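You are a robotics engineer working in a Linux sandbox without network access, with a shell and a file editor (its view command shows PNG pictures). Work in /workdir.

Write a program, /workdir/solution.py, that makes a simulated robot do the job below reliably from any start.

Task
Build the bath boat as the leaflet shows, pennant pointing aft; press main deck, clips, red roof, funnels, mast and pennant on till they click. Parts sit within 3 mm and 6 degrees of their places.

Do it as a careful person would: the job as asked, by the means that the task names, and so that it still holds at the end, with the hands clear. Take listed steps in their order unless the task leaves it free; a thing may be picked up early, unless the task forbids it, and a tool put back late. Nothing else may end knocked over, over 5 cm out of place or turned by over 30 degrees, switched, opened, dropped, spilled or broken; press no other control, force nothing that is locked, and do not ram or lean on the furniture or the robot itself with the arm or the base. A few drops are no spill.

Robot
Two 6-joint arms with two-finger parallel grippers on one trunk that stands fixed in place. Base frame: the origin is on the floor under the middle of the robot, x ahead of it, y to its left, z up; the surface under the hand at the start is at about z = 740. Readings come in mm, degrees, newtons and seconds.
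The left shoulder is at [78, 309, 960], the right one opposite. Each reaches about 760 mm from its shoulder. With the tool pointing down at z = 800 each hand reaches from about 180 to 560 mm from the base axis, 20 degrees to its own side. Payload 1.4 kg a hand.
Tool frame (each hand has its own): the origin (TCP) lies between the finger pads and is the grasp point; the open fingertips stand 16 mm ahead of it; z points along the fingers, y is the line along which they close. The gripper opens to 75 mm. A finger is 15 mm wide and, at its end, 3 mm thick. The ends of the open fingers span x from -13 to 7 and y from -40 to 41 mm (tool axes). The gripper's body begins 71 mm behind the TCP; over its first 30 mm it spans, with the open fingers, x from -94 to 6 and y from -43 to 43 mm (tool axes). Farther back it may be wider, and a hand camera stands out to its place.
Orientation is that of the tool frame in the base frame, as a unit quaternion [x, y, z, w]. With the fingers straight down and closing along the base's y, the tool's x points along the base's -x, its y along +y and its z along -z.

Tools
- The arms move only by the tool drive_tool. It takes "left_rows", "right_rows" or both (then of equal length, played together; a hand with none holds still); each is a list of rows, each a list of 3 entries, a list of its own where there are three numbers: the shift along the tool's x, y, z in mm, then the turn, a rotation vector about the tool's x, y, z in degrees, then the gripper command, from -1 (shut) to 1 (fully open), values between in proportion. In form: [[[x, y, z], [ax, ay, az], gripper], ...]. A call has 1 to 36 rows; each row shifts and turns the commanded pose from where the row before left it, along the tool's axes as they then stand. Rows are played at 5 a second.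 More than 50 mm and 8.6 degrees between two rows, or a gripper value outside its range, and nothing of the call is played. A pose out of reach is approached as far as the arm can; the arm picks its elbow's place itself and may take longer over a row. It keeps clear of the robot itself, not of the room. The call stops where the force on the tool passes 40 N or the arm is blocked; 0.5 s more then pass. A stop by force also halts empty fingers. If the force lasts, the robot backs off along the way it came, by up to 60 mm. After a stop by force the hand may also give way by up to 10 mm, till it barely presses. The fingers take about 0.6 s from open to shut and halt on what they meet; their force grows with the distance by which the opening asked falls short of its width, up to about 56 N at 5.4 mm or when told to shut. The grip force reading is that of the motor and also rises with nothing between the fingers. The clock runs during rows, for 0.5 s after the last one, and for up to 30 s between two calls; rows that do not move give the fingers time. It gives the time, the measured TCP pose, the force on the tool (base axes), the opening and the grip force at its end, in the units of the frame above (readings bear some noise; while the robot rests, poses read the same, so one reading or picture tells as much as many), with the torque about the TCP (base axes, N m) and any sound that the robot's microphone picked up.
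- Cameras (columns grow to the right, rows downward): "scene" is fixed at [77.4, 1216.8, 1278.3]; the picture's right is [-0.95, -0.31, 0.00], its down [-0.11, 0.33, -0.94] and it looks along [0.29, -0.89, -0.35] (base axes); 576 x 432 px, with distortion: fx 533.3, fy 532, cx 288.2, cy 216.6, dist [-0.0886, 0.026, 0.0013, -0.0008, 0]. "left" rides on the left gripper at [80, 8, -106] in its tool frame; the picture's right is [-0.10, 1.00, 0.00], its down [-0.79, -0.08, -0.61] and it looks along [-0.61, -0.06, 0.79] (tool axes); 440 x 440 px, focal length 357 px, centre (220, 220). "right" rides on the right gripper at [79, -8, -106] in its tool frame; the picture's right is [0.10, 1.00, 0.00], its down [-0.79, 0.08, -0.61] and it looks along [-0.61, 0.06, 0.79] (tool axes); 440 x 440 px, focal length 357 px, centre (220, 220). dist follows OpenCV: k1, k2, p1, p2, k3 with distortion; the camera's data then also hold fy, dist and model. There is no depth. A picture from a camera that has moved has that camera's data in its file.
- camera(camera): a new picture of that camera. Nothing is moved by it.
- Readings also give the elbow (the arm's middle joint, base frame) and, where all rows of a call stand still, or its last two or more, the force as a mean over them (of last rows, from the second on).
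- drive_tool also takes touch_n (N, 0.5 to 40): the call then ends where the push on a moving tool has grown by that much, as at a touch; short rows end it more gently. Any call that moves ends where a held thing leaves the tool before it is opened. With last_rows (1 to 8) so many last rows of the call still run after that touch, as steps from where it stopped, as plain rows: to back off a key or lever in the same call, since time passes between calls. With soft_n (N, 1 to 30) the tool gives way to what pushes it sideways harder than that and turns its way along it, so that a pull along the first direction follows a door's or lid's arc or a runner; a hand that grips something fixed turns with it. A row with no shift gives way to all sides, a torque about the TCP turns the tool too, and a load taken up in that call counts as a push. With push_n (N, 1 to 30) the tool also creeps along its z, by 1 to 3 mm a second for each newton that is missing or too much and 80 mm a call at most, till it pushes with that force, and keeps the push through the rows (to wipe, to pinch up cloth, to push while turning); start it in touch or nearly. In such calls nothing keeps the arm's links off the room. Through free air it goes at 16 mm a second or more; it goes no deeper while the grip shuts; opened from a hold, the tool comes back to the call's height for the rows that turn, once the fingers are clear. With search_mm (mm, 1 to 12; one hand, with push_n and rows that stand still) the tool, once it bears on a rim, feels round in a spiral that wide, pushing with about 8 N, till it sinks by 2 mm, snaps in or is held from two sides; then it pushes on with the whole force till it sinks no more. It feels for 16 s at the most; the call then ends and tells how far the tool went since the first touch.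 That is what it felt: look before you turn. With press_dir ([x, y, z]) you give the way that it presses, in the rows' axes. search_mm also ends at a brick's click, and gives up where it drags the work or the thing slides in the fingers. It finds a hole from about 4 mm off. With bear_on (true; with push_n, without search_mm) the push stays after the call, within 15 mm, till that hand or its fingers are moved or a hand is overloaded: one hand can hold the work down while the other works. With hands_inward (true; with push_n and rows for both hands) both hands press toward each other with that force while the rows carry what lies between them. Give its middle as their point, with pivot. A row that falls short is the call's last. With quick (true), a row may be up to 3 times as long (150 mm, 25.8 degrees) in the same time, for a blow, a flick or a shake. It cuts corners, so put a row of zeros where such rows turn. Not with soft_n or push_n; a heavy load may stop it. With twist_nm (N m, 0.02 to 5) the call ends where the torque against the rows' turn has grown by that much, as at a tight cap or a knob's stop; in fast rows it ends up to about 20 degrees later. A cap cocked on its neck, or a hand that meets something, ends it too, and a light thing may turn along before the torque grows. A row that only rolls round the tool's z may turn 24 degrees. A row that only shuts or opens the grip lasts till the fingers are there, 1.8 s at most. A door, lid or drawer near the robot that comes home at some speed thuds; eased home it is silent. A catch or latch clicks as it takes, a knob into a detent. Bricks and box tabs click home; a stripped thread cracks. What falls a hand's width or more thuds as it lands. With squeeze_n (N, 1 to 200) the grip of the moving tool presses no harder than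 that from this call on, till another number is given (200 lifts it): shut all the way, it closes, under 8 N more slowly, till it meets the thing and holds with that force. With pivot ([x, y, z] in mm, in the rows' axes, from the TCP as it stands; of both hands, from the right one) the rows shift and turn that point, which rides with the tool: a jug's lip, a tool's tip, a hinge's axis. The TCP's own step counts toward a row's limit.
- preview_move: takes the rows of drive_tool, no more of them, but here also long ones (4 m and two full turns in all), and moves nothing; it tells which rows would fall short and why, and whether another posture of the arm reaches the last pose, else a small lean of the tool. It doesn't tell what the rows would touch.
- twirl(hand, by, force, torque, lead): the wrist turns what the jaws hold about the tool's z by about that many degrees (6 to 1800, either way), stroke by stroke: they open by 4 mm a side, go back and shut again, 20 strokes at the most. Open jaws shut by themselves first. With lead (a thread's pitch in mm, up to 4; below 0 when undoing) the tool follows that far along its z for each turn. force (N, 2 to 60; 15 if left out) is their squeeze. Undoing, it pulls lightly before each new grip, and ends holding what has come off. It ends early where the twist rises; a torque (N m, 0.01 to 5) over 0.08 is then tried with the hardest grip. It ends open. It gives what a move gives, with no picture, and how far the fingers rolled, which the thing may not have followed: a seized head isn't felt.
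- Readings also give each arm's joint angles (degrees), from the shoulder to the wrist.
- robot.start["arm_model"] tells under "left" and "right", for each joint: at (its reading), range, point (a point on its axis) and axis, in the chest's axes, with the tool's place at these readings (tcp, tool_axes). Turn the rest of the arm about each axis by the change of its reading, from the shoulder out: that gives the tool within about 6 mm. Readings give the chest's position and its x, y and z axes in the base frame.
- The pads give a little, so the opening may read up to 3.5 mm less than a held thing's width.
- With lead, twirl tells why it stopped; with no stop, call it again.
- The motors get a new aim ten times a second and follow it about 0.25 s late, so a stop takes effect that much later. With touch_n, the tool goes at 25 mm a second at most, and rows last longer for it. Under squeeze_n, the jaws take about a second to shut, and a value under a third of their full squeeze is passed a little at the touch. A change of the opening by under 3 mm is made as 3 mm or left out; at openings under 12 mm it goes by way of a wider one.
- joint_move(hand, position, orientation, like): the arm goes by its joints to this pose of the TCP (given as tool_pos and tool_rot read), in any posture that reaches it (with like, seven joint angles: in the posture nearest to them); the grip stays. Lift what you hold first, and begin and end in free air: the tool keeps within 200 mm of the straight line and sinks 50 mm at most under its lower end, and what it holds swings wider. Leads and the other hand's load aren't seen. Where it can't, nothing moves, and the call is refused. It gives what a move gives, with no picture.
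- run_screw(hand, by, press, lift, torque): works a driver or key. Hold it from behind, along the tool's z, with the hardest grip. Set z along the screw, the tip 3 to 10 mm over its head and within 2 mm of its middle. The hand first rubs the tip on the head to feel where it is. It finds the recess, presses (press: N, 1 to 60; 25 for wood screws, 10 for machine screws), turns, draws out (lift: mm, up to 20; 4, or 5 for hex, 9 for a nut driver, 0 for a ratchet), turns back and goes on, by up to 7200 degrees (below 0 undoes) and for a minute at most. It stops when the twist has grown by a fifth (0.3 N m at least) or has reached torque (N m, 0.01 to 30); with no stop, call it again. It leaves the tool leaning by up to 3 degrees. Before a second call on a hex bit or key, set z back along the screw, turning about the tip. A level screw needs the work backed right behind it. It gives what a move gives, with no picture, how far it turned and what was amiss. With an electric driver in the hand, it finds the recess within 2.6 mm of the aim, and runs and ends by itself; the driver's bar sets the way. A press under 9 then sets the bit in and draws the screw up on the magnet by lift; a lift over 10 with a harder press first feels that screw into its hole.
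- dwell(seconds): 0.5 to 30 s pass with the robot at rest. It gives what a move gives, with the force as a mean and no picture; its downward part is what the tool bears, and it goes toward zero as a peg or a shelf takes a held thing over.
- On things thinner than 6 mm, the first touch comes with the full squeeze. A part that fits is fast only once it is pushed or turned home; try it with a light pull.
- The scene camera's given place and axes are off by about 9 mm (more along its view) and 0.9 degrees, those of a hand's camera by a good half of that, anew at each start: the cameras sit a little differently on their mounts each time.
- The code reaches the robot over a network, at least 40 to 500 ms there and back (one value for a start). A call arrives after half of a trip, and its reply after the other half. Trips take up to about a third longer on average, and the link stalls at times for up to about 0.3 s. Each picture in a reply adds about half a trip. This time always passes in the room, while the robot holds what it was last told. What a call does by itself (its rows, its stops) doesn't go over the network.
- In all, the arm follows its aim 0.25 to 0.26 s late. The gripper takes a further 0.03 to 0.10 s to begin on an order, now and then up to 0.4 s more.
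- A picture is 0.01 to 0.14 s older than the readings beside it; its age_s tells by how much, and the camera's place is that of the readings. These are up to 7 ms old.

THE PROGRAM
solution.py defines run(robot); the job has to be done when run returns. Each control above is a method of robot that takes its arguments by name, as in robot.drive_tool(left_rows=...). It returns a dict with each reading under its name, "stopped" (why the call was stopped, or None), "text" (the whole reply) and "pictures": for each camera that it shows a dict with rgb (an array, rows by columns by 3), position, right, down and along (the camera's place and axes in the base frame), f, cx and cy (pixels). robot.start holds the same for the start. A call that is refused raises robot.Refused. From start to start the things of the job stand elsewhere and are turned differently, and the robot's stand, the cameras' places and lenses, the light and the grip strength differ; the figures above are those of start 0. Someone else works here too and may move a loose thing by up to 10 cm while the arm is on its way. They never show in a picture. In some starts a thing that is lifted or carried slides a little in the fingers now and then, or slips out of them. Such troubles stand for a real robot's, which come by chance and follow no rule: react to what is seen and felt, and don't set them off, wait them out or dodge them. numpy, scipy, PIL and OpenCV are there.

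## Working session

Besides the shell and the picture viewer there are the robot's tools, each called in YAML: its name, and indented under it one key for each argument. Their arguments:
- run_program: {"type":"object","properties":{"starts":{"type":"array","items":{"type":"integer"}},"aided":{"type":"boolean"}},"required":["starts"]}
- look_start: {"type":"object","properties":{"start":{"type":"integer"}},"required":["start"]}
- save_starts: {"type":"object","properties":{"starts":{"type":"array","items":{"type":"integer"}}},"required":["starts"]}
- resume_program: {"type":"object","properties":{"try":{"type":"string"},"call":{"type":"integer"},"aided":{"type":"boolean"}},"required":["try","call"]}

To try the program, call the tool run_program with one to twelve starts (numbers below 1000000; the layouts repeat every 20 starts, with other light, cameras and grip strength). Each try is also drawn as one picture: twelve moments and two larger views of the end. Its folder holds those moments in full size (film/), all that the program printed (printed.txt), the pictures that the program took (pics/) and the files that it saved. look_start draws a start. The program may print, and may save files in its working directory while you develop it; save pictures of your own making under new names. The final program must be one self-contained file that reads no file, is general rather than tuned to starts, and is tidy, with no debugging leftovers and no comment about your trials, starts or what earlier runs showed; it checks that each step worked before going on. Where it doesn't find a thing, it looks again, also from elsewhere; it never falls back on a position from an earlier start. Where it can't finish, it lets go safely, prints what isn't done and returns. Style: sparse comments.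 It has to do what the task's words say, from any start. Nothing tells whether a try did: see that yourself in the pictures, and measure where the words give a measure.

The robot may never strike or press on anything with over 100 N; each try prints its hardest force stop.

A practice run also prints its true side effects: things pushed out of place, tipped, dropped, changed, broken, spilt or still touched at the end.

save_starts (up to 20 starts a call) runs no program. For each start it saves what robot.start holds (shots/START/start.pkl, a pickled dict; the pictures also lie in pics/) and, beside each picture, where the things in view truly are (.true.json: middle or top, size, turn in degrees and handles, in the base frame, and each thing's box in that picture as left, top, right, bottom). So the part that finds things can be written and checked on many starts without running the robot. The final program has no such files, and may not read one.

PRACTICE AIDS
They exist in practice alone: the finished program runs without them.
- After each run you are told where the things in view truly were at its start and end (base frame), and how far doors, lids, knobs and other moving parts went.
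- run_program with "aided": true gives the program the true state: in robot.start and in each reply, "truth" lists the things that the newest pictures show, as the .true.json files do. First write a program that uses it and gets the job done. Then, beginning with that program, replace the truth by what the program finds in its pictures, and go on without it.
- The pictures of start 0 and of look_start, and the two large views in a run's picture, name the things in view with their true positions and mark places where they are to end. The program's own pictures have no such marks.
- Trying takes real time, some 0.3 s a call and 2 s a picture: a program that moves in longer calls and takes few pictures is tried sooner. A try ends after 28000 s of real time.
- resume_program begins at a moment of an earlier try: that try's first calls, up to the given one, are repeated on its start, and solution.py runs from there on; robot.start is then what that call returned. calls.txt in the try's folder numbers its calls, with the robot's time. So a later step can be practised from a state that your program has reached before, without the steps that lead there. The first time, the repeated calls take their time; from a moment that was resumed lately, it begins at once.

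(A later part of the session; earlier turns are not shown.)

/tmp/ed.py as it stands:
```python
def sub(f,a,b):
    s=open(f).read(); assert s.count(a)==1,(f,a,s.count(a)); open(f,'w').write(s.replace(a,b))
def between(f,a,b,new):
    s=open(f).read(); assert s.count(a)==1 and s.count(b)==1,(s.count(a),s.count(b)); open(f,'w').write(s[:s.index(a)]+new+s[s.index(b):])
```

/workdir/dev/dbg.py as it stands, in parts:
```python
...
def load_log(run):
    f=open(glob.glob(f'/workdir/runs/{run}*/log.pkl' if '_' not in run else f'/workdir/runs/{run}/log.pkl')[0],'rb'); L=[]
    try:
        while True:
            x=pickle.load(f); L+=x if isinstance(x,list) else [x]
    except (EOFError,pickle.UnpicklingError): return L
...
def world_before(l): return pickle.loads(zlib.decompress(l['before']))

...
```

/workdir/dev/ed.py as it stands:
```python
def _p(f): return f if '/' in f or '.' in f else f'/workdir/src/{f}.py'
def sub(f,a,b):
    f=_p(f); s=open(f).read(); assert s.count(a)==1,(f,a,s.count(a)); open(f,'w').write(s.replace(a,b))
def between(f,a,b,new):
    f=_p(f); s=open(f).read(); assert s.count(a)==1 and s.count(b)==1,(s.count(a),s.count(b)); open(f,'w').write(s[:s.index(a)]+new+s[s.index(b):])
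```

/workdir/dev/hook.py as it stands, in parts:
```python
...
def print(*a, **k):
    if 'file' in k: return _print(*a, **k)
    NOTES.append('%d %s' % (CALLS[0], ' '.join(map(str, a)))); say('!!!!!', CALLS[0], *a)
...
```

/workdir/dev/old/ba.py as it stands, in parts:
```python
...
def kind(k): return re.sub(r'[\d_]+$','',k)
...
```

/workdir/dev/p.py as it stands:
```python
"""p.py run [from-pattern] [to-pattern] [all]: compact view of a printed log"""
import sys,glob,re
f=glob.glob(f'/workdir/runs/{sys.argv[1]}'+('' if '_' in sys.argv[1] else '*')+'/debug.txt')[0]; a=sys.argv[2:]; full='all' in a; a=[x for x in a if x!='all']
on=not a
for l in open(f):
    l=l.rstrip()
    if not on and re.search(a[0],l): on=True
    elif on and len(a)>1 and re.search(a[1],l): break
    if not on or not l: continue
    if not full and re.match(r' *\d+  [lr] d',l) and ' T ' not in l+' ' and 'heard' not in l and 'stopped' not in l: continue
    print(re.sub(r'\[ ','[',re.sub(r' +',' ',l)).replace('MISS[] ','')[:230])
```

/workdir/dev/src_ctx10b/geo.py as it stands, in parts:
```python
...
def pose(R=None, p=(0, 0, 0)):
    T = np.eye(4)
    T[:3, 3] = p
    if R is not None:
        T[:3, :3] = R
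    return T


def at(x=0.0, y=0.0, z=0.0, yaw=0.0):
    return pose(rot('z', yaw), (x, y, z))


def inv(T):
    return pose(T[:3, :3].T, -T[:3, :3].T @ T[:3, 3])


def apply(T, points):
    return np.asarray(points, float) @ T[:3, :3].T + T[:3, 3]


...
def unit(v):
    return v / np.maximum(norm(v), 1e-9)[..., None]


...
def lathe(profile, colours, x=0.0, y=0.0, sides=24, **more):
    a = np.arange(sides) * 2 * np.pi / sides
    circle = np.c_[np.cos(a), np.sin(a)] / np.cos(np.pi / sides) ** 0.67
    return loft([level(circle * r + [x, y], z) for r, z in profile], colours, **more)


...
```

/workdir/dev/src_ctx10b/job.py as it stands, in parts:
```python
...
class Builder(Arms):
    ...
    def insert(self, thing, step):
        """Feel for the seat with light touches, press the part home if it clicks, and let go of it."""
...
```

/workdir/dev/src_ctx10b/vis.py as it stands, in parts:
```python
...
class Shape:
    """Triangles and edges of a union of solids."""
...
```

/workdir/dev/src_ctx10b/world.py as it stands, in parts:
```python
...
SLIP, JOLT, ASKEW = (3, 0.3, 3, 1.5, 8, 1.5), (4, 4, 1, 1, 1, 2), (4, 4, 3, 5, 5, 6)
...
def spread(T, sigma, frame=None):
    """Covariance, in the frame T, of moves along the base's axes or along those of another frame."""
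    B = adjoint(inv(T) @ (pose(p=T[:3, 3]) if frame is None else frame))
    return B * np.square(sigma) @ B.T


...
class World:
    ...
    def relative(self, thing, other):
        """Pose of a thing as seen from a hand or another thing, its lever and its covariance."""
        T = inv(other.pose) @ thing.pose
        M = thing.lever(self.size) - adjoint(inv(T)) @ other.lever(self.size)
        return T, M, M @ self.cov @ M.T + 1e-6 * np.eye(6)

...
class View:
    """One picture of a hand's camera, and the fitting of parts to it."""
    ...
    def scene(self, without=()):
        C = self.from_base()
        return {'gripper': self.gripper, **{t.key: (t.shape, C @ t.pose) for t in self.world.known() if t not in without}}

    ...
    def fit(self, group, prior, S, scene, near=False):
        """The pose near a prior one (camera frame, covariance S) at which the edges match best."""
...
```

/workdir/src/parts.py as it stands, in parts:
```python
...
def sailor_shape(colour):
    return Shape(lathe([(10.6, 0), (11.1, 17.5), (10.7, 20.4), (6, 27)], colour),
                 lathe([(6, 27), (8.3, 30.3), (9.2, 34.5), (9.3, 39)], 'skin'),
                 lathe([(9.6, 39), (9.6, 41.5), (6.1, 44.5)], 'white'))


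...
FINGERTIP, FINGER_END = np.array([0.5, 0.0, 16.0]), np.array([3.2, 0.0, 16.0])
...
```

```bash
cd /workdir; export OMP_NUM_THREADS=1 OPENBLAS_NUM_THREADS=1; python3 - <<'E'
import sys; sys.path.insert(0,'/workdir/dev')
from ed import *
between('parts',"def sailor_shape(colour):","def house_shape",'''def sailor_shape(colour):
    return Shape(lathe([(10.8, 0), (11.1, 20), (5.8, 26.8)], colour),
                 lathe([(5.8, 26.8), (8.2, 29.8), (9.6, 38.7)], 'skin'),
                 lathe([(9.6, 38.7), (9.6, 41.3), (6, 44.3)], 'white'))


''')
E
ONLY=sailor python3 dev/td.py 046; python3 dev/p.py 046_start63 "green sailor" "mast" | cut -c1-220 | head -70
```

```text
orange sailor  n 9 along,perp,score [-0.  -0.6 87.6] sd [ 0.6  0.6  2.1] [-0.  -1.   0.9  0.6 -0.3 -0.4  0.1 -0.   0.7]
green sailor   n 8 along,perp,score [ 1.1 -1.2 77.3] sd [ 0.9  0.7  3.7] [ 0.9  1.8  1.7  3.6  1.2  1.1  0.9  0.3]
blue sailor    n 8 along,perp,score [ 0.6 -0.8 80.4] sd [ 0.5  0.5  3.4] [ 0.3  1.7  1.   1.1  0.4  0.6  0.3  0.5]
 23 LOOK#9 r sun:91 orang:71 wheel:92 funne:87 penna:93 roof:90 funne:88 crown:81 crown:89 life:87 blue:76 green:77 FOUND['green sailor 13'] 1.7s
 26 LOOK#10 l cabin:91 deck:82 clip:86 motor:86 balla:79 clip:79 FOUND['deck 3', 'ballast 2', 'clip 6', 'clip 5', 'motor 1', 'cabin 7'] 3.0s
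 28 LOOK#11 l deck:86 cabin:96 clip:96 0.4s
 30 LOOK#12 l deck:82 clip:88 clip:78 0.2s
 32 LOOK#13 l deck:90 motor:82 cabin:87 balla:69 clip:69 clip:82 hull:84 wheel:75 FOUND['hull 0', 'wheel 4'] 1.6s
 34 LOOK#14 l hull:78 funne:92 funne:94 0.3s
===== motor call 34 t 53.2
 grasp hull 0 left yaw 0 pitch 15 -> 15 spin 0 at [-98.6 0. 33. ] cost 2.0 thing [528.5 61.5 740. ] -90.2 down [-0. 0. -1.] 0.1s
 36 LOOK#15 l hull:81 deck:90 0.3s
 39 LOOK#16 l hull:78 deck:93 0.3s
 43 l d[-0.4 0.4 -0. ] e F[2 -1 -1] o22.2 T
 46 LOOK#17 l hull:83 wheel:74 0.3s
 grasp motor 1 left yaw 0 pitch 0 -> 0 spin 0 at [0. 0. 10.] cost 3.7 thing [415.4 368.8 744.7] -89.8 down [0. -0. -1.] 0.2s
 48 LOOK#18 l deck:98 wheel:70 cabin:78 balla:87 motor:86 clip:75 clip:72 0.6s
 51 LOOK#19 l wheel:65 cabin:79 motor:74 balla:80 0.5s
 55 LOOK#20 l motor:74 wheel:75 cabin:92 balla:86 clip:69 clip:74 0.3s
 57 LOOK#21 l motor:62 hull:69 0.5s
 59 LOOK#22 l motor:64 hull:65 rel [-0.2 0.3 28.1 0.1 -0.1 0.2] 0.6s
 61 LOOK#23 l motor:67 hull:64 rel [-0.4 -0.2 11.4 -0.3 -0. 0.3] 0.7s
 63 l d[0.5 0.5 -8. ] e[0.5 0.5 0.1] F[0 0 1] o47.1 T rel [-0.4 0.3 1.2 -0.3 -0.1 0.5]
 64 l d[-0.3 -0.1 -2.2] e[0.2 0.4 2. ] F[0 0 6] o47.1 T rel [-0.3 -0. -1. -0.3 -0.1 0.5]
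 65 LOOK#24 l motor:71 hull:65 rel [-0.2 0.3 -0.6 -0.9 0. 0.4] 0.6s
 66 l d[0.2 0.2 0.5] e[0.3 0.2 0.5] F[1 0 2] o47.1 T rel [-0.3 0.5 -0.2 -0.8 -0. 0.5]
 67 l d[-0.1 -0.4 -0. ] e F[0 0 2] o61.2 T
 70 LOOK#25 l hull:66 motor:80 own[0.2 -0.2 -0.2 -0.4 0.1 0.3] 0.6s
 PLACED motor [0.2 -0.2 -0.2 -0.4 0.1 0.3] click False hull [360.3 44.2 740.2] -89.2
===== ballast call 70 t 99.4
 grasp ballast 2 left yaw 0 pitch 6 -> 5 spin 0 at [0. 0. 10.] cost 3.9 thing [415.7 453.9 744.9] -90.1 down [-0. -0. -1.] 0.2s
 72 LOOK#26 l deck:90 cabin:95 balla:76 clip:80 0.2s
 75 LOOK#27 l cabin:93 balla:76 clip:61 0.3s
 78 LOOK#28 l balla:79 deck:98 cabin:94 clip:81 0.3s
 80 LOOK#29 l balla:86 hull:65 motor:77 funne:86 crown:92 green:82 0.6s
 82 LOOK#30 l balla:81 hull:69 motor:72 crown:86 rel [-1.8 0.5 27.5 0.3 -0. 0.2] 0.6s
 84 LOOK#31 l balla:87 hull:70 motor:63 crown:78 rel [-0.9 -0.1 11.8 0.4 0. 0.3] 0.7s
 86 l d[0.2 -0.6 -7. ] e[0.5 -0.4 0.9] F[-1 1 0] o61.4 T rel [0.7 0.4 1.9 0.4 -0.1 0.3]
 87 l d[-0.1 0.5 -1.9] e[0.2 -0. 3. ] F[3 -2 6] o61.4 T rel [0.2 0.3 0. 0.3 -0.1 0.3]
 88 LOOK#32 l balla:88 hull:71 motor:58 rel [0.7 -0.3 0.7 -0.2 -0. 0.3] 0.6s
 89 l d[-0.1 -0.3 0.3] e[-0.1 -0.3 0.4] F[0 1 1] o61.4 T rel [1. -0.3 1.1 -0.2 -0.2 0.3]
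 90 l d[1.1 -0.1 -0.1] e F[-2 2 1] o75.0 T
 93 LOOK#33 l hull:65 motor:76 balla:92 crown:95 own[0.4 -0.2 0.1 -0.1 -0.1 0.6] 0.6s
 PLACED ballast [0.4 -0.2 0.1 -0.1 -0.1 0.6] click False hull [360.7 43. 740.2] -89.1
===== deck call 93 t 128.6
 grasp deck 3 left yaw 0 pitch 25 -> 25 spin 0 at [-32. 0. 8.] cost 5.0 thing [620. 367. 744.4] -89.8 down [0. 0. -1.] 0.0s
 95 LOOK#34 l deck:83 0.2s
 98 LOOK#35 l deck:79 0.4s
 101 LOOK#36 l deck:73 0.4s
 103 LOOK#37 l deck:75 hull:57 balla:79 motor:41 sun:86 funne:87 rel [0.2 -1.5 42.4 -0.1 0.3 -0.4] 1.3s
 105 LOOK#38 l deck:77 hull:71 sun:88 funne:88 rel [-0.3 0.7 16. 0.1 -0.1 0.3] 0.6s
 108 l d[0.4 -0.4 -6.9] e[0.3 -0.4 0.9] F[-1 1 0] o67.3 T rel [-0. 0.3 3.9 0.1 -0.1 0.3]
 109 l d[-0.9 0. -3.6] e[-0.6 -0.4 3.3] F[0 -1 8] o67.3 T rel [-0. -0.6 0.3 0.1 -0.2 0.2]
 110 LOOK#39 l deck:69 hull:83 sun:85 funne:77 rel [0.1 0.1 1.2 -0. -0.2 0.2] 0.5s
 111 l d[-0.3 1.5 -1. ] e[11.8 -10.6 7.8] F[-1 0 9] o67.3 T rel [-1.5 -0.3 -0. -0.1 0.1 0.1]
 112 l d[-0.6 0.2 -0.8] e[15.2 -13.4 9.4] F[-1 1 13] o67.3 T rel [-1.8 -0.9 -0.9 -0.2 0.2 0.1]
 113 l d[-0.7 0.7 -0.4] e[17.8 -15.2 11.3] F[2 -3 17] o67.3 T rel [-2.5 -1.7 -1.4 -0.2 0.3 -0. ]
 114 l d[-0.6 -0.3 -1.5] e[19.5 -17.1 11.7] F[0 -1 19] o67.3 T rel [-2.3 -2.4 -3. -0.2 0.4 -0.2] {'heard': 'snap'}
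 115 l d[1.7 -1.2 2.6] e[1.8 -1.2 1.4] F[-1 1 1] o67.3 T rel [-0.9 -0.4 -0.1 0.5 -0. -0.1]
 116 l d[0.2 -0.1 0.6] e F[-1 1 1] o75.0 T
 119 LOOK#40 l hull:89 deck:75 sun:86 funne:87 0.7s
 PLACED deck [0.4 0.1 -0.4 -0.3 -0.1 -0.2] click True hull [360. 43.8 740.2] -89.1
===== wheel call 119 t 168.7
 grasp wheel 4 left yaw 1 pitch 10 -> 10 spin 0 at [0. 0. 10.] cost 1.4 thing [443.6 275.4 774.1] -89.8 down [-0.3 -0. -1. ] 0.0s
 121 LOOK#41 l hull:79 wheel:76 clip:85 clip:54 0.3s
 124 LOOK#42 l hull:86 wheel:75 clip:65 clip:64 0.8s
 128 LOOK#43 l wheel:80 hull:73 clip:76 clip:64 0.7s
 130 LOOK#44 l wheel:80 hull:83 deck:72 clip:63 rel [1.9 -1.1 59.4 -0.2 -0.7 -0.2] 1.1s
 132 LOOK#45 l wheel:79 hull:74 deck:72 clip:66 rel [-0.9 0.6 38. 0.3 0.2 0.2] 1.1s
 134 LOOK#46 l wheel:83 hull:66 deck:73 clip:68 rel [-0.8 0.9 22.4 0.1 0.2 0.3] 1.0s
 138 l d[0.5 -0. -7. ] e[0.6 0.1 1. ] F[0 0 1] o1.5 T rel [0.4 0.5 12. 0.2 0.2 0.1]
 139 l d[-0.4 0.1 -12.4] e[0.2 0.2 2.7] F[-2 1 7] o1.5 T rel [0.2 0. -0.4 0.1 0.3 0.2]
 140 LOOK#47 l wheel:82 hull:68 deck:74 clip:61 rel [0.3 0.5 0.4 0.3 0.1 0.2] 1.1s
```

```bash
cd /workdir; sed -n 1,147p src/world.py
```

```text
from kin import *

# Doubts of an arm's readings: joint offsets, shift of its base, sag, place of the fingers, play of the joints.
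ARM_DOUBT = np.r_[0.6, 1.0, 1.0, 2.5, 1.5, 2.0, 8.0, 3.0, 3.0, 0.7, 0.7, 1.2, 1.5, [1.0] * 3, [0.4] * 3, [0.13] * 6]
LOOSE, FALLEN, PERCHED = (30, 30, 0.5, 0.4, 0.4, 30), (30, 30, 3, 4, 4, 30), (30, 30, 15, 12, 12, 30)
SLIP, JOLT, ASKEW = (3, 0.3, 3, 1.5, 8, 1.5), (4, 4, 1, 1, 1, 2), (4, 4, 3, 5, 5, 6)
GOOD_FIT, FIRST_FIT, SURE_FIT = 0.38, 0.5, 0.72


def spread(T, sigma, frame=None):
    """Covariance, in the frame T, of moves along the base's axes or along those of another frame."""
    B = adjoint(inv(T) @ (pose(p=T[:3, 3]) if frame is None else frame))
    return B * np.square(sigma) @ B.T


class Frame:
    pose = np.eye(4)

    def lever(self, size):
        return np.zeros((6, size))


TABLE_TOP = Frame()


class Thing:
    def __init__(self, kind, key, first):
        self.kind, self.key, self.slot = kind, key, slice(first, first + 6)
        self.shape = SHAPES[kind]
        self.parent, self.local = None, at(500, 0, TRAY)
        self.placed, self.handled, self.fallen, self.trust = False, False, False, 0.0
        self.laid_up = np.zeros(3)  # where its top pointed when it was laid down
        self.least_share = 0.3 if self.shape.radius > 100 else 0.6

    @property
    def pose(self):
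        return (self.parent or TABLE_TOP).pose @ self.local

    @property
    def centre(self):
        return apply(self.pose, self.shape.centre)

    def lever(self, size):
        """How the pose, in its own frame, follows the estimated quantities."""
        M = adjoint(inv(self.local)) @ self.parent.lever(size)
        M[:, self.slot] += np.eye(6)
        return M

    def adjust(self, step):
        self.local = self.local @ twist(step[self.slot])

    def rests_on(self, other):
        return self is other or isinstance(self.parent, Thing) and self.parent.rests_on(other)

    def meets(self, shape, T):
        between = inv(self.pose) @ T
        return any((np.abs(apply(place, a.skin[::5]) - b.centre) < np.ptp(b.V, axis=0) / 2).all(1).mean() > 0.04
                   for a, b, place in ((shape, self.shape, between), (self.shape, shape, inv(between))))


class Hand:
    """Where a hand truly is: its reading, put right by the estimated errors of its arm."""

    def __init__(self, side, first):
        self.side, self.slot = side, slice(first, first + len(ARM_DOUBT))
        self.errors = np.zeros(len(ARM_DOUBT))
        self.read = self.pose = self.mount = self.given_mount = np.eye(4)
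        self.opening = 75.0
        self.warmth = np.zeros(1)

    def loads(self, T):
        axes, points, _ = posture(self.side, T)
        return axes, points, (np.cross(apply(T, [-40, 0, -110]) - points, -UP) * axes).sum(1)[1:5] / 300

    def truly(self, T):
        axes, points, load = self.loads(T)
        e = self.errors
        T = bent(T, axes, points, e[:6] + e[19:] + np.r_[0, load * e[9:13], 0])
        return pose(p=e[6:9]) @ T @ twist(e[13:19])

    def reading_for(self, T):
        read = T
        for _ in range(4):
            read = read @ twist(untwist(inv(self.truly(read)) @ T))
        return read

    def lever(self, size):
        axes, points, load = self.loads(self.read)
        R = self.read[:3, :3]
        J = np.c_[np.radians(np.cross(axes, self.read[:3, 3] - points)) @ R, axes @ R].T
        M = np.zeros((6, size))
        M[:, self.slot] = np.hstack([J, np.r_[R.T, np.zeros((3, 3))], J[:, 1:5] * load, np.eye(6), J])
        return M

    def adjust(self, step):
        self.errors = self.errors + step[self.slot]
        self.pose = self.truly(self.read)


class World:
    """Kalman filter over the errors of both arms and the poses of all parts."""

    def __init__(self):
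        n = len(ARM_DOUBT)
        self.hands = {'left': Hand('left', 0), 'right': Hand('right', n)}
        kinds = ['hull'] + [step.kind for step in STEPS]
        self.things = [Thing(kind, f'{kind} {i}', 2 * n + 6 * i) for i, kind in enumerate(kinds)]
        self.hull, self.stands = self.things[0], np.zeros((0, 3))
        self.size = 2 * n + 6 * len(kinds)
        self.cov = np.diag(np.r_[ARM_DOUBT, ARM_DOUBT, np.zeros(6 * len(kinds))] ** 2)

    def known(self):
        return [thing for thing in self.things if thing.parent]

    def boat(self):
        return [thing for thing in self.known() if thing.rests_on(self.hull)]

    def obstacles(self, without):
        things = [t for t in self.known() if t not in without and not isinstance(t.parent, Hand)]
        return np.vstack([self.stands] + [apply(t.pose, t.shape.skin) for t in things])

    def bears(self, thing, T):
        """Whether at that pose there would be something for a thing to rest on."""
        points = apply(T, thing.shape.skin[::3])
        low, gap = points[:, 2].min(), cKDTree(self.obstacles([thing])).query(points, distance_upper_bound=10)[0].min()
        return low > TABLE - 8 and (low < TRAY + 10 or gap < 10)

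    def note(self, hand, read):
        """Take a new reading; the farther the arm went, the less is known of its play."""
        moved = norm(untwist(inv(hand.read) @ read) * [1, 1, 1, 4, 4, 4])
        if moved > 0.4:
            keep, play = np.exp(-moved / 12), np.arange(hand.slot.stop - 6, hand.slot.stop)
            hand.errors[-6:] *= keep
            self.cov[play] *= keep
            self.cov[:, play] *= keep
            drift = (0.015 * ARM_DOUBT[:-6]) ** 2 * min(moved, 300) / 100
            self.cov[hand.slot, hand.slot] += np.diag(np.r_[drift, (1 - keep ** 2) * ARM_DOUBT[-6:] ** 2])
        hand.read, hand.pose = read, hand.truly(read)

    def doubt(self, thing, sigma, frame=None):
        self.cov[thing.slot, thing.slot] += spread(thing.pose, sigma, frame)

    def put(self, thing, parent, T, sigma, frame=None):
        thing.parent, thing.local = parent, inv(parent.pose) @ T
        self.cov[thing.slot], self.cov[:, thing.slot] = 0, 0
        self.doubt(thing, sigma, frame)
```

```bash
cd /workdir; export OMP_NUM_THREADS=1 OPENBLAS_NUM_THREADS=1; for r in 046_start63 046_start66; do python3 dev/p.py $r "===== green sailor" "===== blue" | cut -c1-170 | sed 's/[a-z]*:[0-9][0-9]* //g' | head -34; done
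```

```text
===== green sailor call 389 t 544.1
 grasp green sailor 13 right yaw 60 pitch 20 -> 20 spin 0 at [0. 0. 9.] cost 5.5 thing [419.1 -156. 744.4] -90.0 down [-0. -0. -1.] 2.2s
 391 LOOK#115 r 1.2s
 393 LOOK#116 r 1.7s
 396 LOOK#117 r 1.7s
 399 LOOK#118 r slip[-2.2 0. 1.4 0. -1.4 -0. ] 2.5s
 401 LOOK#119 r 0.7s
 403 LOOK#120 r rel [-0.2 1.2 26.7 0.2 -0. -0.2] 1.7s
 405 LOOK#121 r rel [1.1 0.5 8.5 0.3 -0.2 -0.3] 2.3s
 409 r d[0.2 1.4 -4.4] e[0.3 1.1 2.9] F[0 0 3] o20.9 T rel [-1.4 -0. 2.2 0.5 0.3 -0.1]
 411 LOOK#122 r rel [0.8 -0.3 8.7 -0.2 -0.2 -0.3] 1.7s
 418 r d[-0. 0.6 -3. ] e[-0.1 0.5 4.2] F[2 3 6] o20.9 T rel [-2.2 0.9 3.2 -0.3 -0.2 -0.2]
 420 LOOK#123 r rel [-2.3 2.2 10.1 -0.1 0.3 0. ] 1.4s
 424 r d[-0.2 1. -6.2] e[-0.2 0.9 2.1] F[1 2 1] o20.9 T rel [-1.5 -0.1 1.3 -0. 0.6 0.1]
 425 r d[-0. -0.1 -1.2] e[-0.2 0.9 3. ] F[-3 -4 3] o20.9 T rel [-1.4 -0.2 0.1 -0.2 0.5 0.1]
 426 LOOK#124 r rel [-1.3 0.8 -0.2 -0.2 0.6 0.1] 3.4s
 427 r d[0.1 0.7 1.6] e[0.1 0.7 1.8] F[-2 -2 1] o20.9 T rel [-2. 0.9 1.4 -0.2 0.7 0.2]
 428 r d[-0.3 0. -0.7] e F[0 1 1] o35.9 T
 432 LOOK#125 r own[0.3 -0. -0.6 0.1 0.3 -0. ] 0.7s
 PLACED green sailor [0.3 -0. -0.6 0.1 0.3 -0. ] click False hull [361.7 47.1 741.1] -89.2
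===== green sailor call 458 t 673.1
 grasp green sailor 13 right yaw 60 pitch 20 -> 20 spin 0 at [0. 0. 9.] cost 5.5 thing [437.5 -160. 744.6] -90.0 down [-0. -0. -1.] 1.8s
 460 LOOK#136 r 0.7s
 462 LOOK#137 r 1.4s
 465 LOOK#138 r 0.6s
 468 LOOK#139 r slip[-2.5 0.1 1.2 0. -1.6 0. ] 1.2s
 470 LOOK#140 r 0.8s
 472 LOOK#141 r rel [2.3 -0.3 23.9 -0. -0.1 -0. ] 0.9s
 474 LOOK#142 r rel [0.8 0.9 10.2 -0.1 -0.1 0.1] 0.7s
 477 r d[0.4 1.7 -5.5] e[0.4 1.5 1.8] F[-1 0 2] o20.8 T rel [-1.9 0.8 1.1 0.2 0.4 0.2]
 478 r d[0.2 -0.2 -1. ] e[0.6 1.5 2.9] F[1 0 4] o20.8 T rel [-1.7 1. 0.1 0.2 0.3 0.2]
 479 LOOK#143 r rel [-0.8 0.3 -0. 0.1 0.4 0.1] 0.8s
 480 r d[0. 1.4 1.1] e[0.2 1.3 1.2] F[6 6 2] o20.8 T rel [-2.3 0.6 1.1 0.4 0.7 -0.1]
 481 r d[-0. 0.2 -0.3] e F[2 2 1] o35.8 T
 485 LOOK#144 r own[0.5 -0.3 -0.9 0.2 0.2 -0. ] 0.8s
 PLACED green sailor [0.5 -0.3 -0.9 0.2 0.2 -0. ] click False hull [361. 46.8 741.7] -88.7
```

```bash
cd /workdir; sed -n 171,420p src/world.py
```

```text
        self.cov = (self.cov + self.cov.T) / 2


Landing = namedtuple('Landing', 'evidence odds pose fit')


class Fit:
    def __init__(self, T, H=None, score=0.0, points=0, strain=0.0, extent=1.0):
        self.T, self.H, self.score, self.points, self.strain = T, H, score, points, strain
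        self.good = score > GOOD_FIT and strain < 40
        self.merit = score * np.exp(-0.005 * strain) * np.sqrt(extent)


class View:
    """One picture of a hand's camera, and the fitting of parts to it."""

    def __init__(self, world, hand, rgb):
        if len(hand.warmth) < 20000:
            hand.warmth = np.r_[hand.warmth, warmth_of(rgb)]
        self.world, self.hand, self.picture = world, hand, Picture(rgb, np.median(hand.warmth))
        self.gripper = gripper_shape(hand.opening), inv(hand.mount)
        self.seen, self.missed = {}, set()

    def __contains__(self, thing):
        return thing in self.seen

    def from_base(self):
        return inv(self.hand.pose @ self.hand.mount)

    def scene(self, without=()):
        C = self.from_base()
        return {'gripper': self.gripper, **{t.key: (t.shape, C @ t.pose) for t in self.world.known() if t not in without}}

    def grazes(self, fit):
        return self.from_base()[:3, 2] @ unit(fit.T[:3, 3]) > -0.26

    def edges(self, group, T, scene):
        """The visible edge points of things that move as one, in the frame of the first, which is at T."""
        places = [inv(group[0].pose) @ thing.pose for thing in group] if group[1:] else [np.eye(4)]
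        scene = {**scene, **{thing.key: (thing.shape, T @ place) for thing, place in zip(group, places)}}
        step = np.clip(group[0].shape.radius * FOCAL / max(T[2, 3], 50) / 25, 2.0, 5.0)
        tables = [visible_edges(thing.key, scene, self.from_base()[:3, 2], step) for thing in group]
        for s, place in zip(tables, places):
            s['P'] = apply(place, s['P'])
        return {key: np.concatenate([s[key] for s in tables]) for key in tables[0]}

    def starts(self, s, T, S):
        """Poses to fit from: the best places on a grid over the directions in which the prior is widest."""
        s = pick(s, slice(None, None, len(s['P']) // 130 + 1))
        uv = project(apply(T, s['P']))
        axes = np.linalg.cholesky(S).T
        moves = np.array([project(apply(T @ twist(0.01 * v), s['P'])) - uv for v in axes]) / 0.01
        across = (moves * s['n']).sum(2)
        ways = np.linalg.svd(across)[0].T
        spreads = np.percentile(np.abs(ways @ across), 92, axis=1)
        grids = [np.arange(-n, n + 1) * step / max(spread, 0.1)
                 for spread, step, most in zip(spreads, (2.5, 2.5, 5), (16, 16, 2))
                 for n in [int(min(2.5 * spread / step, most))]]
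        steps = np.stack(np.meshgrid(*grids), -1).reshape(-1, 3)
        steps = steps[norm(steps) < 3]
        score = self.picture.agreement(s, uv[:, None] + np.einsum('gk,knd->ngd', steps @ ways[:3], moves, optimize=True))
        score *= np.exp(-0.025 * norm(steps) ** 2)
        found, least = [], 0.8 * score.max()
        while len(found) < 3 and score.max() > least:
            best = steps[score.argmax()]
            found.append(T @ twist(best @ ways[:3] @ axes))
            score[norm((steps - best) * spreads[:3]) < 6] = 0
        return found, max(min(spreads[0], 2.5), spreads[3])

    def refine(self, group, T, prior, S, scene, reaches, expected):
        stiffness, s, laid = np.linalg.inv(S), None, T
        for reach in reaches:
            if s is None or np.abs(project(apply(T, s['P'])) - project(apply(laid, s['P']))).max() > 3:
                s, laid = self.edges(group, T, scene), T
                if len(s['P']) < 12:
                    return Fit(T)
            offset, strength = self.picture.match(s, project(apply(T, s['P'])), reach)
            H, g = edge_terms(s, T, offset, edge_weight(offset, strength, reach), group[0].kind not in SYMMETRY)
            T = T @ twist(np.linalg.solve(H + stiffness, g + stiffness @ untwist(inv(T) @ prior)))
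        weight = np.where(s['inner'] == s['outer'], 0.5, 1.0)
        score = np.average(strength * np.exp(-0.5 * (offset / 1.1) ** 2), weights=weight)
        error = untwist(inv(prior) @ T)
        return Fit(T, H, score, len(offset), error @ stiffness @ error, min(len(offset) / expected, 1))

    def fit(self, group, prior, S, scene, near=False):
        """The pose near a prior one (camera frame, covariance S) at which the edges match best."""
        s = self.edges(group, prior, scene)
        if len(s['P']) < 12:
            return Fit(prior)
        starts, slack = ([], 2) if near else self.starts(s, prior, S)
        reaches = [r for r in (9, 6, 4) if r < 2.5 * slack] + [3, 2, 2]
        fits = [self.refine(group, T, prior, S, scene, reaches, len(s['P'])) for T in starts or [prior]]
        best = max(fits, key=lambda fit: fit.merit)
        if 0.3 < best.score < SURE_FIT:
            fits.append(self.refine(group, best.T, prior, S, scene, (12, 9, 9, 6, 4, 3, 2, 2), len(s['P'])))
        return max(fits, key=lambda fit: fit.merit)

    def follow(self, thing, jolts=(), riders=(), near=False):
        """Fit a thing where it is expected; with jolts (covariances), also try whether it has been shifted."""
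        T, _, S = self.world.relative(thing, self.hand)
        group, prior, scene = [thing, *riders], inv(self.hand.mount) @ T, self.scene()
        fit, shifted = self.fit(group, prior, S, scene, near), 0
        for jolt, doubtful in zip(jolts if fit.points else (), (0.8, 0.5)):
            other = self.fit(group, prior, S + jolt, scene) if fit.merit < doubtful else fit
            if other.good and other.merit > 1.1 * fit.merit and other.points > 25:
                fit, shifted = other, jolt
        if fit.good or thing.parent is self.hand and fit.score > 0.25 and fit.strain < 12:
            loose = thing.parent is TABLE_TOP and thing is not self.world.hull
            blur = 0.4 if riders else 12 * max(SURE_FIT - fit.score, 0) * loose
            H = np.linalg.solve(np.eye(6) + fit.H * np.repeat([blur, blur / 2], 3) ** 2, fit.H)
            self.world.cov[thing.slot, thing.slot] += shifted
            self.world.fuse(thing, self.hand, self.hand.mount @ fit.T, H)
            self.seen[thing] = fit
            self.missed.discard(thing)
        elif thing not in self.seen and fit.points > 25:
            if riders and fit.points > 150 or self.share(thing, prior, scene) > thing.least_share:
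                self.missed.add(thing)
        return fit

    def share(self, thing, T, scene):
        """The part of a thing that lies in the picture and is not hidden."""
        X = apply(T, thing.shape.skin[::len(thing.shape.skin) // 60])
        uv = project(X)
        depth = cast(uv, {key: item for key, item in scene.items() if key != thing.key})[0]
        return (in_frame(uv) & (depth > X[:, 2] - 2)).mean()

    def likeness(self, thing, T, scene):
        """How well the picture inside a thing's outline suits it: the right colours, and no edges but its own."""
        uv = np.argwhere(silhouette(thing.shape, T, shrink=2))[:, ::-1] * 2 + 0.5
        _, _, colour, owner = cast(uv, {**scene, thing.key: (thing.shape, T)})
        use = owner == thing.key
        x, y = uv[use].astype(int).T
        known = cKDTree(project(apply(T, self.edges([thing], T, scene)['sharp']))).query(uv[use])[0] < 3.5
        stray = np.clip(np.sqrt(self.picture.tensor[y, x, ::2].sum(1)) / 0.06 - 1, 0, 1) * ~known
        return np.sqrt(self.picture.maybe[colour[use], y, x].mean()) * np.exp(-2.5 * stray.mean())

    def showing(self, things):
        """Those of the things that lie in the picture, the largest first."""
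        def size(thing):
            T = self.from_base() @ thing.pose
            uv = np.clip(project(apply(T, thing.shape.V)), 0, SIDE)
            return np.ptp(uv, axis=0).prod() * (apply(T, thing.shape.centre)[2] > 20 - 0.5 * thing.shape.radius)

        return sorted((thing for thing in things if size(thing) > 400), key=size, reverse=True)

    def follow_boat(self, suspects):
        world, hull = self.world, self.world.hull
        riders = [t for t in world.boat() if t.placed and t not in suspects and t.kind != 'wheel']
        world.doubt(hull, (0.3, 0.3, 0, 0, 0, 0.2))
        T, _, S = world.relative(hull, self.hand)
        jolt, prior = spread(hull.pose, JOLT), inv(self.hand.mount) @ T
        here = self.fit([hull, *riders], prior, S, self.scene())
        if here.merit < 0.65:
            here = max(here, self.fit([hull, *riders], prior, S + jolt, self.scene()), key=lambda fit: fit.merit)
        if here.merit < 0.65 and (here.points > 100 or not hull.trust):
            guess, there = self.relocate([hull, *riders])
            if there.score > max(FIRST_FIT, 1.2 * here.score) and there.points > max(100, here.points / 2):
                if self.adopt(hull, guess, there, LOOSE, riders):
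                    return
        self.follow(hull, [jolt], self.showing(riders))

    def follow_all(self, suspects=()):
        """Fit all known things: first the load, then the boat as a whole, then the rest."""
        world, hull, grip = self.world, self.world.hull, self.hand.pose @ at(*FINGERTIP)
        for thing in world.things:
            if thing.parent is self.hand:
                world.doubt(thing, np.multiply(SLIP, 0.08), grip)
                self.follow(thing, [spread(thing.pose, np.multiply(SLIP, k), grip) for k in (1, 2.5)])
        if hull.parent and (self.showing([hull]) or not hull.trust):
            self.follow_boat(suspects)
        for thing in self.showing(world.known()):
            if thing.parent is TABLE_TOP and thing is not hull:
                world.doubt(thing, (0.15, 0.15, 0, 0, 0, 12 / thing.shape.radius))
            elif not (thing.rests_on(hull) and hull in self.seen and world.boat()[1:]):
                continue
            if thing.kind == 'wheel':
                world.doubt(thing, (0, 0, 0, 0, 6, 0), thing.pose)
            self.follow(thing, [spread(thing.pose, np.multiply(ASKEW, k)) for k in (1, 2) if thing in suspects])

    def rate(self):
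        """Trust a thing as far as it fits; one that is missed twice is forgotten."""
        for thing in self.world.known():
            if thing in self and not self.grazes(self.seen[thing]):
                score = self.seen[thing].score
                thing.trust = max((thing.trust + score) / 2, thing.trust - 0.04) if thing.trust else score
            elif thing in self.missed and thing.parent is TABLE_TOP:
                if not thing.trust and thing is not self.world.hull:
                    thing.parent = None
                thing.trust = 0.0

    def relocate(self, group):
        """Look for the boat, with all that is on it, round its last place: a guess, and the fit from it."""
        C, hull, scene = self.from_base(), group[0], self.scene()
        points = np.vstack([apply(thing.pose, thing.shape.skin[::9]) for thing in group])
        X = apply(C, points)
        depth, _, colour, _ = cast(project(X), {thing.key: scene[thing.key] for thing in group})
        use = (np.abs(depth - X[:, 2]) < 2) & (colour != COLOURS.index('tan'))
        local, colour = apply(inv(hull.pose), points[use]), colour[use]
        hidden = [item for key, item in scene.items() if key not in [thing.key for thing in group]]
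        like = self.picture.like - self.picture.like.mean((1, 2), keepdims=True) - 0.3
        like *= 1 - np.max([silhouette(*item) for item in hidden], 0)
        options = []
        for dx, dy, turn in product(range(-120, 121, 8), range(-120, 121, 8), (-8, 0, 8)):
            T = pose(p=(dx, dy, 0)) @ hull.pose @ at(yaw=turn)
            uv = project(apply(C @ T, local))
            inside = in_frame(uv)
            x, y = uv[inside].astype(int).T
            options.append((like[colour[inside], y, x].sum(), T))
        guesses = []
        for score, T in sorted(options, key=lambda option: -option[0])[:60]:
            if score > 0 and len(guesses) < 3 and all(norm((T - other)[:3, 3]) > 20 for other in guesses):
                guesses.append(T)
        fits = [(T, self.fit(group, C @ T, spread(T, (6, 6, 1.5, 0.7, 0.7, 4)), scene)) for T in guesses]
        return max(fits, key=lambda option: option[1].score, default=(None, Fit(None)))

    def adopt(self, thing, guess, fit, doubt, riders=()):
        """Take a thing to rest where a fit puts it, at the height and tilt of the guess, if the picture bears it out."""
        world, T = self.world, inv(self.from_base()) @ fit.T
        before = thing.parent, thing.local, world.cov.copy()
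        centre = apply(guess, thing.shape.centre)
        spot = self.on_plane(project(apply(fit.T, thing.shape.centre)), centre[2])
        world.put(thing, TABLE_TOP, at(*spot, yaw_of(T @ inv(guess))) @ at(*-centre) @ guess, doubt)
        if thing.kind == 'wheel':
            world.doubt(thing, (0, 0, 0, 0, 10, 0), thing.pose)
        if self.follow(thing, riders=self.showing(riders), near=True).good:
            thing.trust = fit.score
            return True
        thing.parent, thing.local, world.cov = before
        return False

    def on_plane(self, uv, z):
        C = self.hand.pose @ self.hand.mount
        ray = C[:3, :3] @ rays(np.asarray(uv, float))
        return C[:3, 3] + ray * (z - C[2, 3]) / min(ray[2], -0.05)

    def guesses(self, thing, rests, free):
        """Poses on the table at which the thing would fill a patch of its colour, best first."""
        shape, C = thing.shape, self.from_base()
        like = cv2.resize(self.picture.like[shape.colours[0]], None, fx=0.5, fy=0.5, interpolation=cv2.INTER_AREA) * free
        _, _, stats, middles = cv2.connectedComponentsWithStats((like > 0.5).astype(np.uint8))
        like, free = (np.pad(a, 110).astype(np.float32) for a in (like, free))
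        found = []
        for patch, (area, middle) in enumerate(zip(stats[1:, 4], middles[1:] * 2 + 0.5)):
            for rest, turns in rests if area > 12 else ():
                centre = apply(rest, shape.centre)
                spot = self.on_plane(middle, centre[2])
                across = shape.radius * FOCAL / 2 / apply(C, spot)[2]
                for yaw in turns if reachable(spot, shape) and across > 6 and 0.08 < area / across ** 2 < 8 else ():
                    T = at(*spot, yaw) @ at(*-centre) @ rest
                    mask = silhouette(shape, C @ T, shape.colours[0], 2)
```

```bash
cd /workdir; export OMP_NUM_THREADS=1 OPENBLAS_NUM_THREADS=1; cat > dev/td2.py <<'E'
"""td2.py RUNS : first in-hand look of sailors, merit without / with jolt, for several shapes"""
import sys; sys.path.insert(0,'/workdir/src'); sys.path.insert(0,'/workdir/dev')
import glob,collections,os
from dbg import *
np.set_printoptions(precision=1,suppress=True,linewidth=200,sign=' ')
def mk(c,body,head,hat): return Shape(lathe(body,c),lathe([body[-1]]+head,'skin'),lathe(hat,'white'))
V={'old':([(10.5, 0), (11.1, 16.3), (10.2, 23), (6, 27.1)],[(8.5, 32.3), (7.9, 39.5)],[(9.6, 39.5), (9.6, 42.1), (6, 44.8)]),
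 'A':([(10.6, 0), (11.1, 17.5), (10.7, 20.4), (6, 27)],[(8.3, 30.3), (9.2, 34.5), (9.3, 39)],[(9.6, 39), (9.6, 41.5), (6.1, 44.5)]),
 'B':([(10.8, 0), (11.1, 20), (5.8, 26.8)],[(8.2, 29.8), (9.6, 38.7)],[(9.6, 38.7), (9.6, 41.3), (6, 44.3)]),
 'C':([(10.8, 0), (11, 19.8), (5.8, 26.5)],[(8.2, 29.8), (9.4, 38.5)],[(9.5, 38.5), (9.5, 41), (6, 44)]),
 'D':([(10.8, 0), (11, 18), (10.5,20.5), (5.8, 26.5)],[(8.2, 29.8), (9.3, 38.5)],[(9.5, 38.5), (9.5, 41), (6, 44)]),
 'E':([(10.6, 0), (11, 17.5), (10.6,20.2), (5.8, 26.5)],[(8.2, 29.8), (9.3, 38.3)],[(9.5, 38.3), (9.5, 40.8), (6, 43.8)]),}
R=collections.defaultdict(list)
for pat in sys.argv[1:]:
  for d in sorted(glob.glob('/workdir/runs/%s*/log.pkl'%pat)):
    L=load_log(os.path.basename(os.path.dirname(d))); prev=[]
    for i,l in enumerate(L):
        if 'C' not in l: continue
        held=l.get('held',[]); new=[k for k in held if k not in prev]; prev=held
        for k in new:
            if 'sailor' not in k: continue
            W=world_before(l); h=W.hands[l['side']]; t=next(t for t in W.things if t.key==k)
            if t.parent is not h: continue
            v=View(W,h,cv2.imdecode(l['rgb'],1)); prior=inv(h.mount)@t.local; g=h.pose@at(*FINGERTIP)
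            for name,q in V.items():
                t.shape=mk(t.kind.split()[0],*q); S=W.relative(t,h)[2]
                f0=v.fit([t],prior,S,v.scene()); f=v.fit([t],prior,S+spread(t.pose,SLIP,g),v.scene())
                p=apply(inv(t.local),FINGERTIP); a=apply(prior,p); ray=unit(a); up=np.cross([1,0,0],ray)
                R[t.kind,name].append([(apply(f0.T,p)-a)@ray,(apply(f.T,p)-a)@ray,(apply(f.T,p)-a)@up,f0.merit*100,f.merit*100,100*(f0.merit<.8 and f.merit>1.1*f0.merit)])
for k,v in sorted(R.items()):
    v=np.array(v); print('%-14s %-3s n%2d'%(*k,len(v)),v.mean(0))
E
python3 dev/td2.py 046 044
```

```text
blue sailor    A   n14 [ 0.1  1.1 -0.8 77.  82.3 42.9]
blue sailor    B   n14 [-0.   0.7 -0.8 75.9 79.5 14.3]
blue sailor    C   n14 [-0.1 -0.  -1.  76.9 80.6 21.4]
blue sailor    D   n14 [-0.1  0.  -1.  80.5 84.2 21.4]
blue sailor    E   n14 [-0.1 -0.7 -0.9 81.2 84.5 14.3]
blue sailor    old n14 [ 0.1  1.5 -0.7 64.6 70.2 42.9]
green sailor   A   n14 [ 0.1  1.7 -1.  71.7 80.2 57.1]
green sailor   B   n14 [-0.   1.4 -1.  70.2 76.3 28.6]
green sailor   C   n14 [-0.1  0.8 -1.2 72.5 78.9 35.7]
green sailor   D   n14 [-0.1  0.8 -1.3 75.3 82.6 35.7]
green sailor   E   n14 [-0.1 -0.  -1.1 77.2 82.3 28.6]
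green sailor   old n14 [ 0.   2.3 -1.  60.8 68.9 71.4]
orange sailor  A   n15 [ 0.   0.1 -0.5 84.2 86.5  6.7]
orange sailor  B   n15 [-0.   0.1 -0.6 82.7 85.5  0. ]
orange sailor  C   n15 [-0.3 -1.1 -0.7 81.5 85.6 13.3]
orange sailor  D   n15 [-0.2 -1.1 -0.8 84.  88.8 13.3]
orange sailor  E   n15 [-0.3 -1.6 -0.6 83.  88.5  6.7]
orange sailor  old n15 [-0.   0.1 -0.1 76.  77.8  0. ]
```

```bash
cd /workdir; export OMP_NUM_THREADS=1 OPENBLAS_NUM_THREADS=1; python3 - <<'E'
import sys; sys.path.insert(0,'/workdir/dev')
from ed import *
between('parts',"def sailor_shape(colour):","def house_shape",'''def sailor_shape(colour):
    return Shape(lathe([(10.8, 0), (11, 18), (10.6, 20.4), (5.8, 26.7)], colour),
                 lathe([(5.8, 26.7), (8.2, 29.9), (9.4, 38.7)], 'skin'),
                 lathe([(9.5, 38.7), (9.5, 41.2), (6, 44.2)], 'white'))


''')
E
python3 dev/td.py 046 | cut -c1-90; time python3 dev/t8.py 015 | tail -4
```

```text
motor          n 8 along,perp,score [-0.  -0.4 76.5] sd [ 0.4  0.5  8. ] [-0.2 -0.2  0.8  
ballast        n 8 along,perp,score [-0.1 -0.4 83. ] sd [ 0.4  0.5  5. ] [-0.2  0.4 -0.4 -
deck           n 8 along,perp,score [  0.1   0.1  74.3] sd [ 0.6  0.3  4.3] [-0.1 -0.9  0.
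wheel          n 8 along,perp,score [ 0.5 -0.2 81.3] sd [ 0.4  0.3  6.8] [-0.5  0.7  0.8  
clip           n32 along,perp,score [ 0.2 -0.2 91.8] sd [ 0.6  0.3  5.8] [-0.2  0.  -0.2 -
cabin          n 8 along,perp,score [-0.1 -0.2 94.2] sd [ 0.7  0.4  1.3] [-0.6  0.3  0.  -
sun deck       n 8 along,perp,score [  0.4   0.3  75.2] sd [ 0.3  0.3  5.3] [ 0.1  0.5 -0.
life ring      n 8 along,perp,score [ 0.2 -0.2 82.3] sd [ 0.7  0.6  8.6] [ 0.1 -0.2  0.3  
wheelhouse     n 8 along,perp,score [  1.4   0.   85.9] sd [ 1.4  0.5  7.8] [-2.3  1.7  1.
roof           n 8 along,perp,score [  0.5   0.3  89.8] sd [ 0.3  0.2  2.2] [ 0.6  0.6  0.
orange sailor  n 9 along,perp,score [-0.8 -0.7 91.9] sd [ 0.6  0.6  1.8] [-0.9 -1.9  0.1 -
green sailor   n 8 along,perp,score [ 1.  -1.2 83.1] sd [ 0.8  0.7  4.2] [ 0.3  1.9  1.3  
blue sailor    n 8 along,perp,score [ 0.5 -1.1 85.7] sd [ 0.6  0.5  2.9] [-0.2  1.8  0.7  
mast           n 8 along,perp,score [-1.  -0.1 73.8] sd [ 0.4  0.3  6.9] [-1.6 -1.  -1.3 -
funnel         n16 along,perp,score [-0.  -0.4 79.2] sd [ 0.7  0.6  5.3] [ 0.9 -1.1 -0.3  
pennant        n 8 along,perp,score [ 1.1 -0.2 76.7] sd [ 0.5  0.6  6.4] [ 0.4  1.3  1.4  
crown          n16 along,perp,score [-0.9  0.1 79.1] sd [ 0.6  0.5  2.6] [-1.6 -1.5  0.2 -
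miss 0 false 0 ok 252 cpu/run 14, misses of trusted 0.00 err p50/90/max [ 4.1  7.  11.1] trust 0.833
real	1m25.870s
user	2m42.996s
sys	0m1.623s
```

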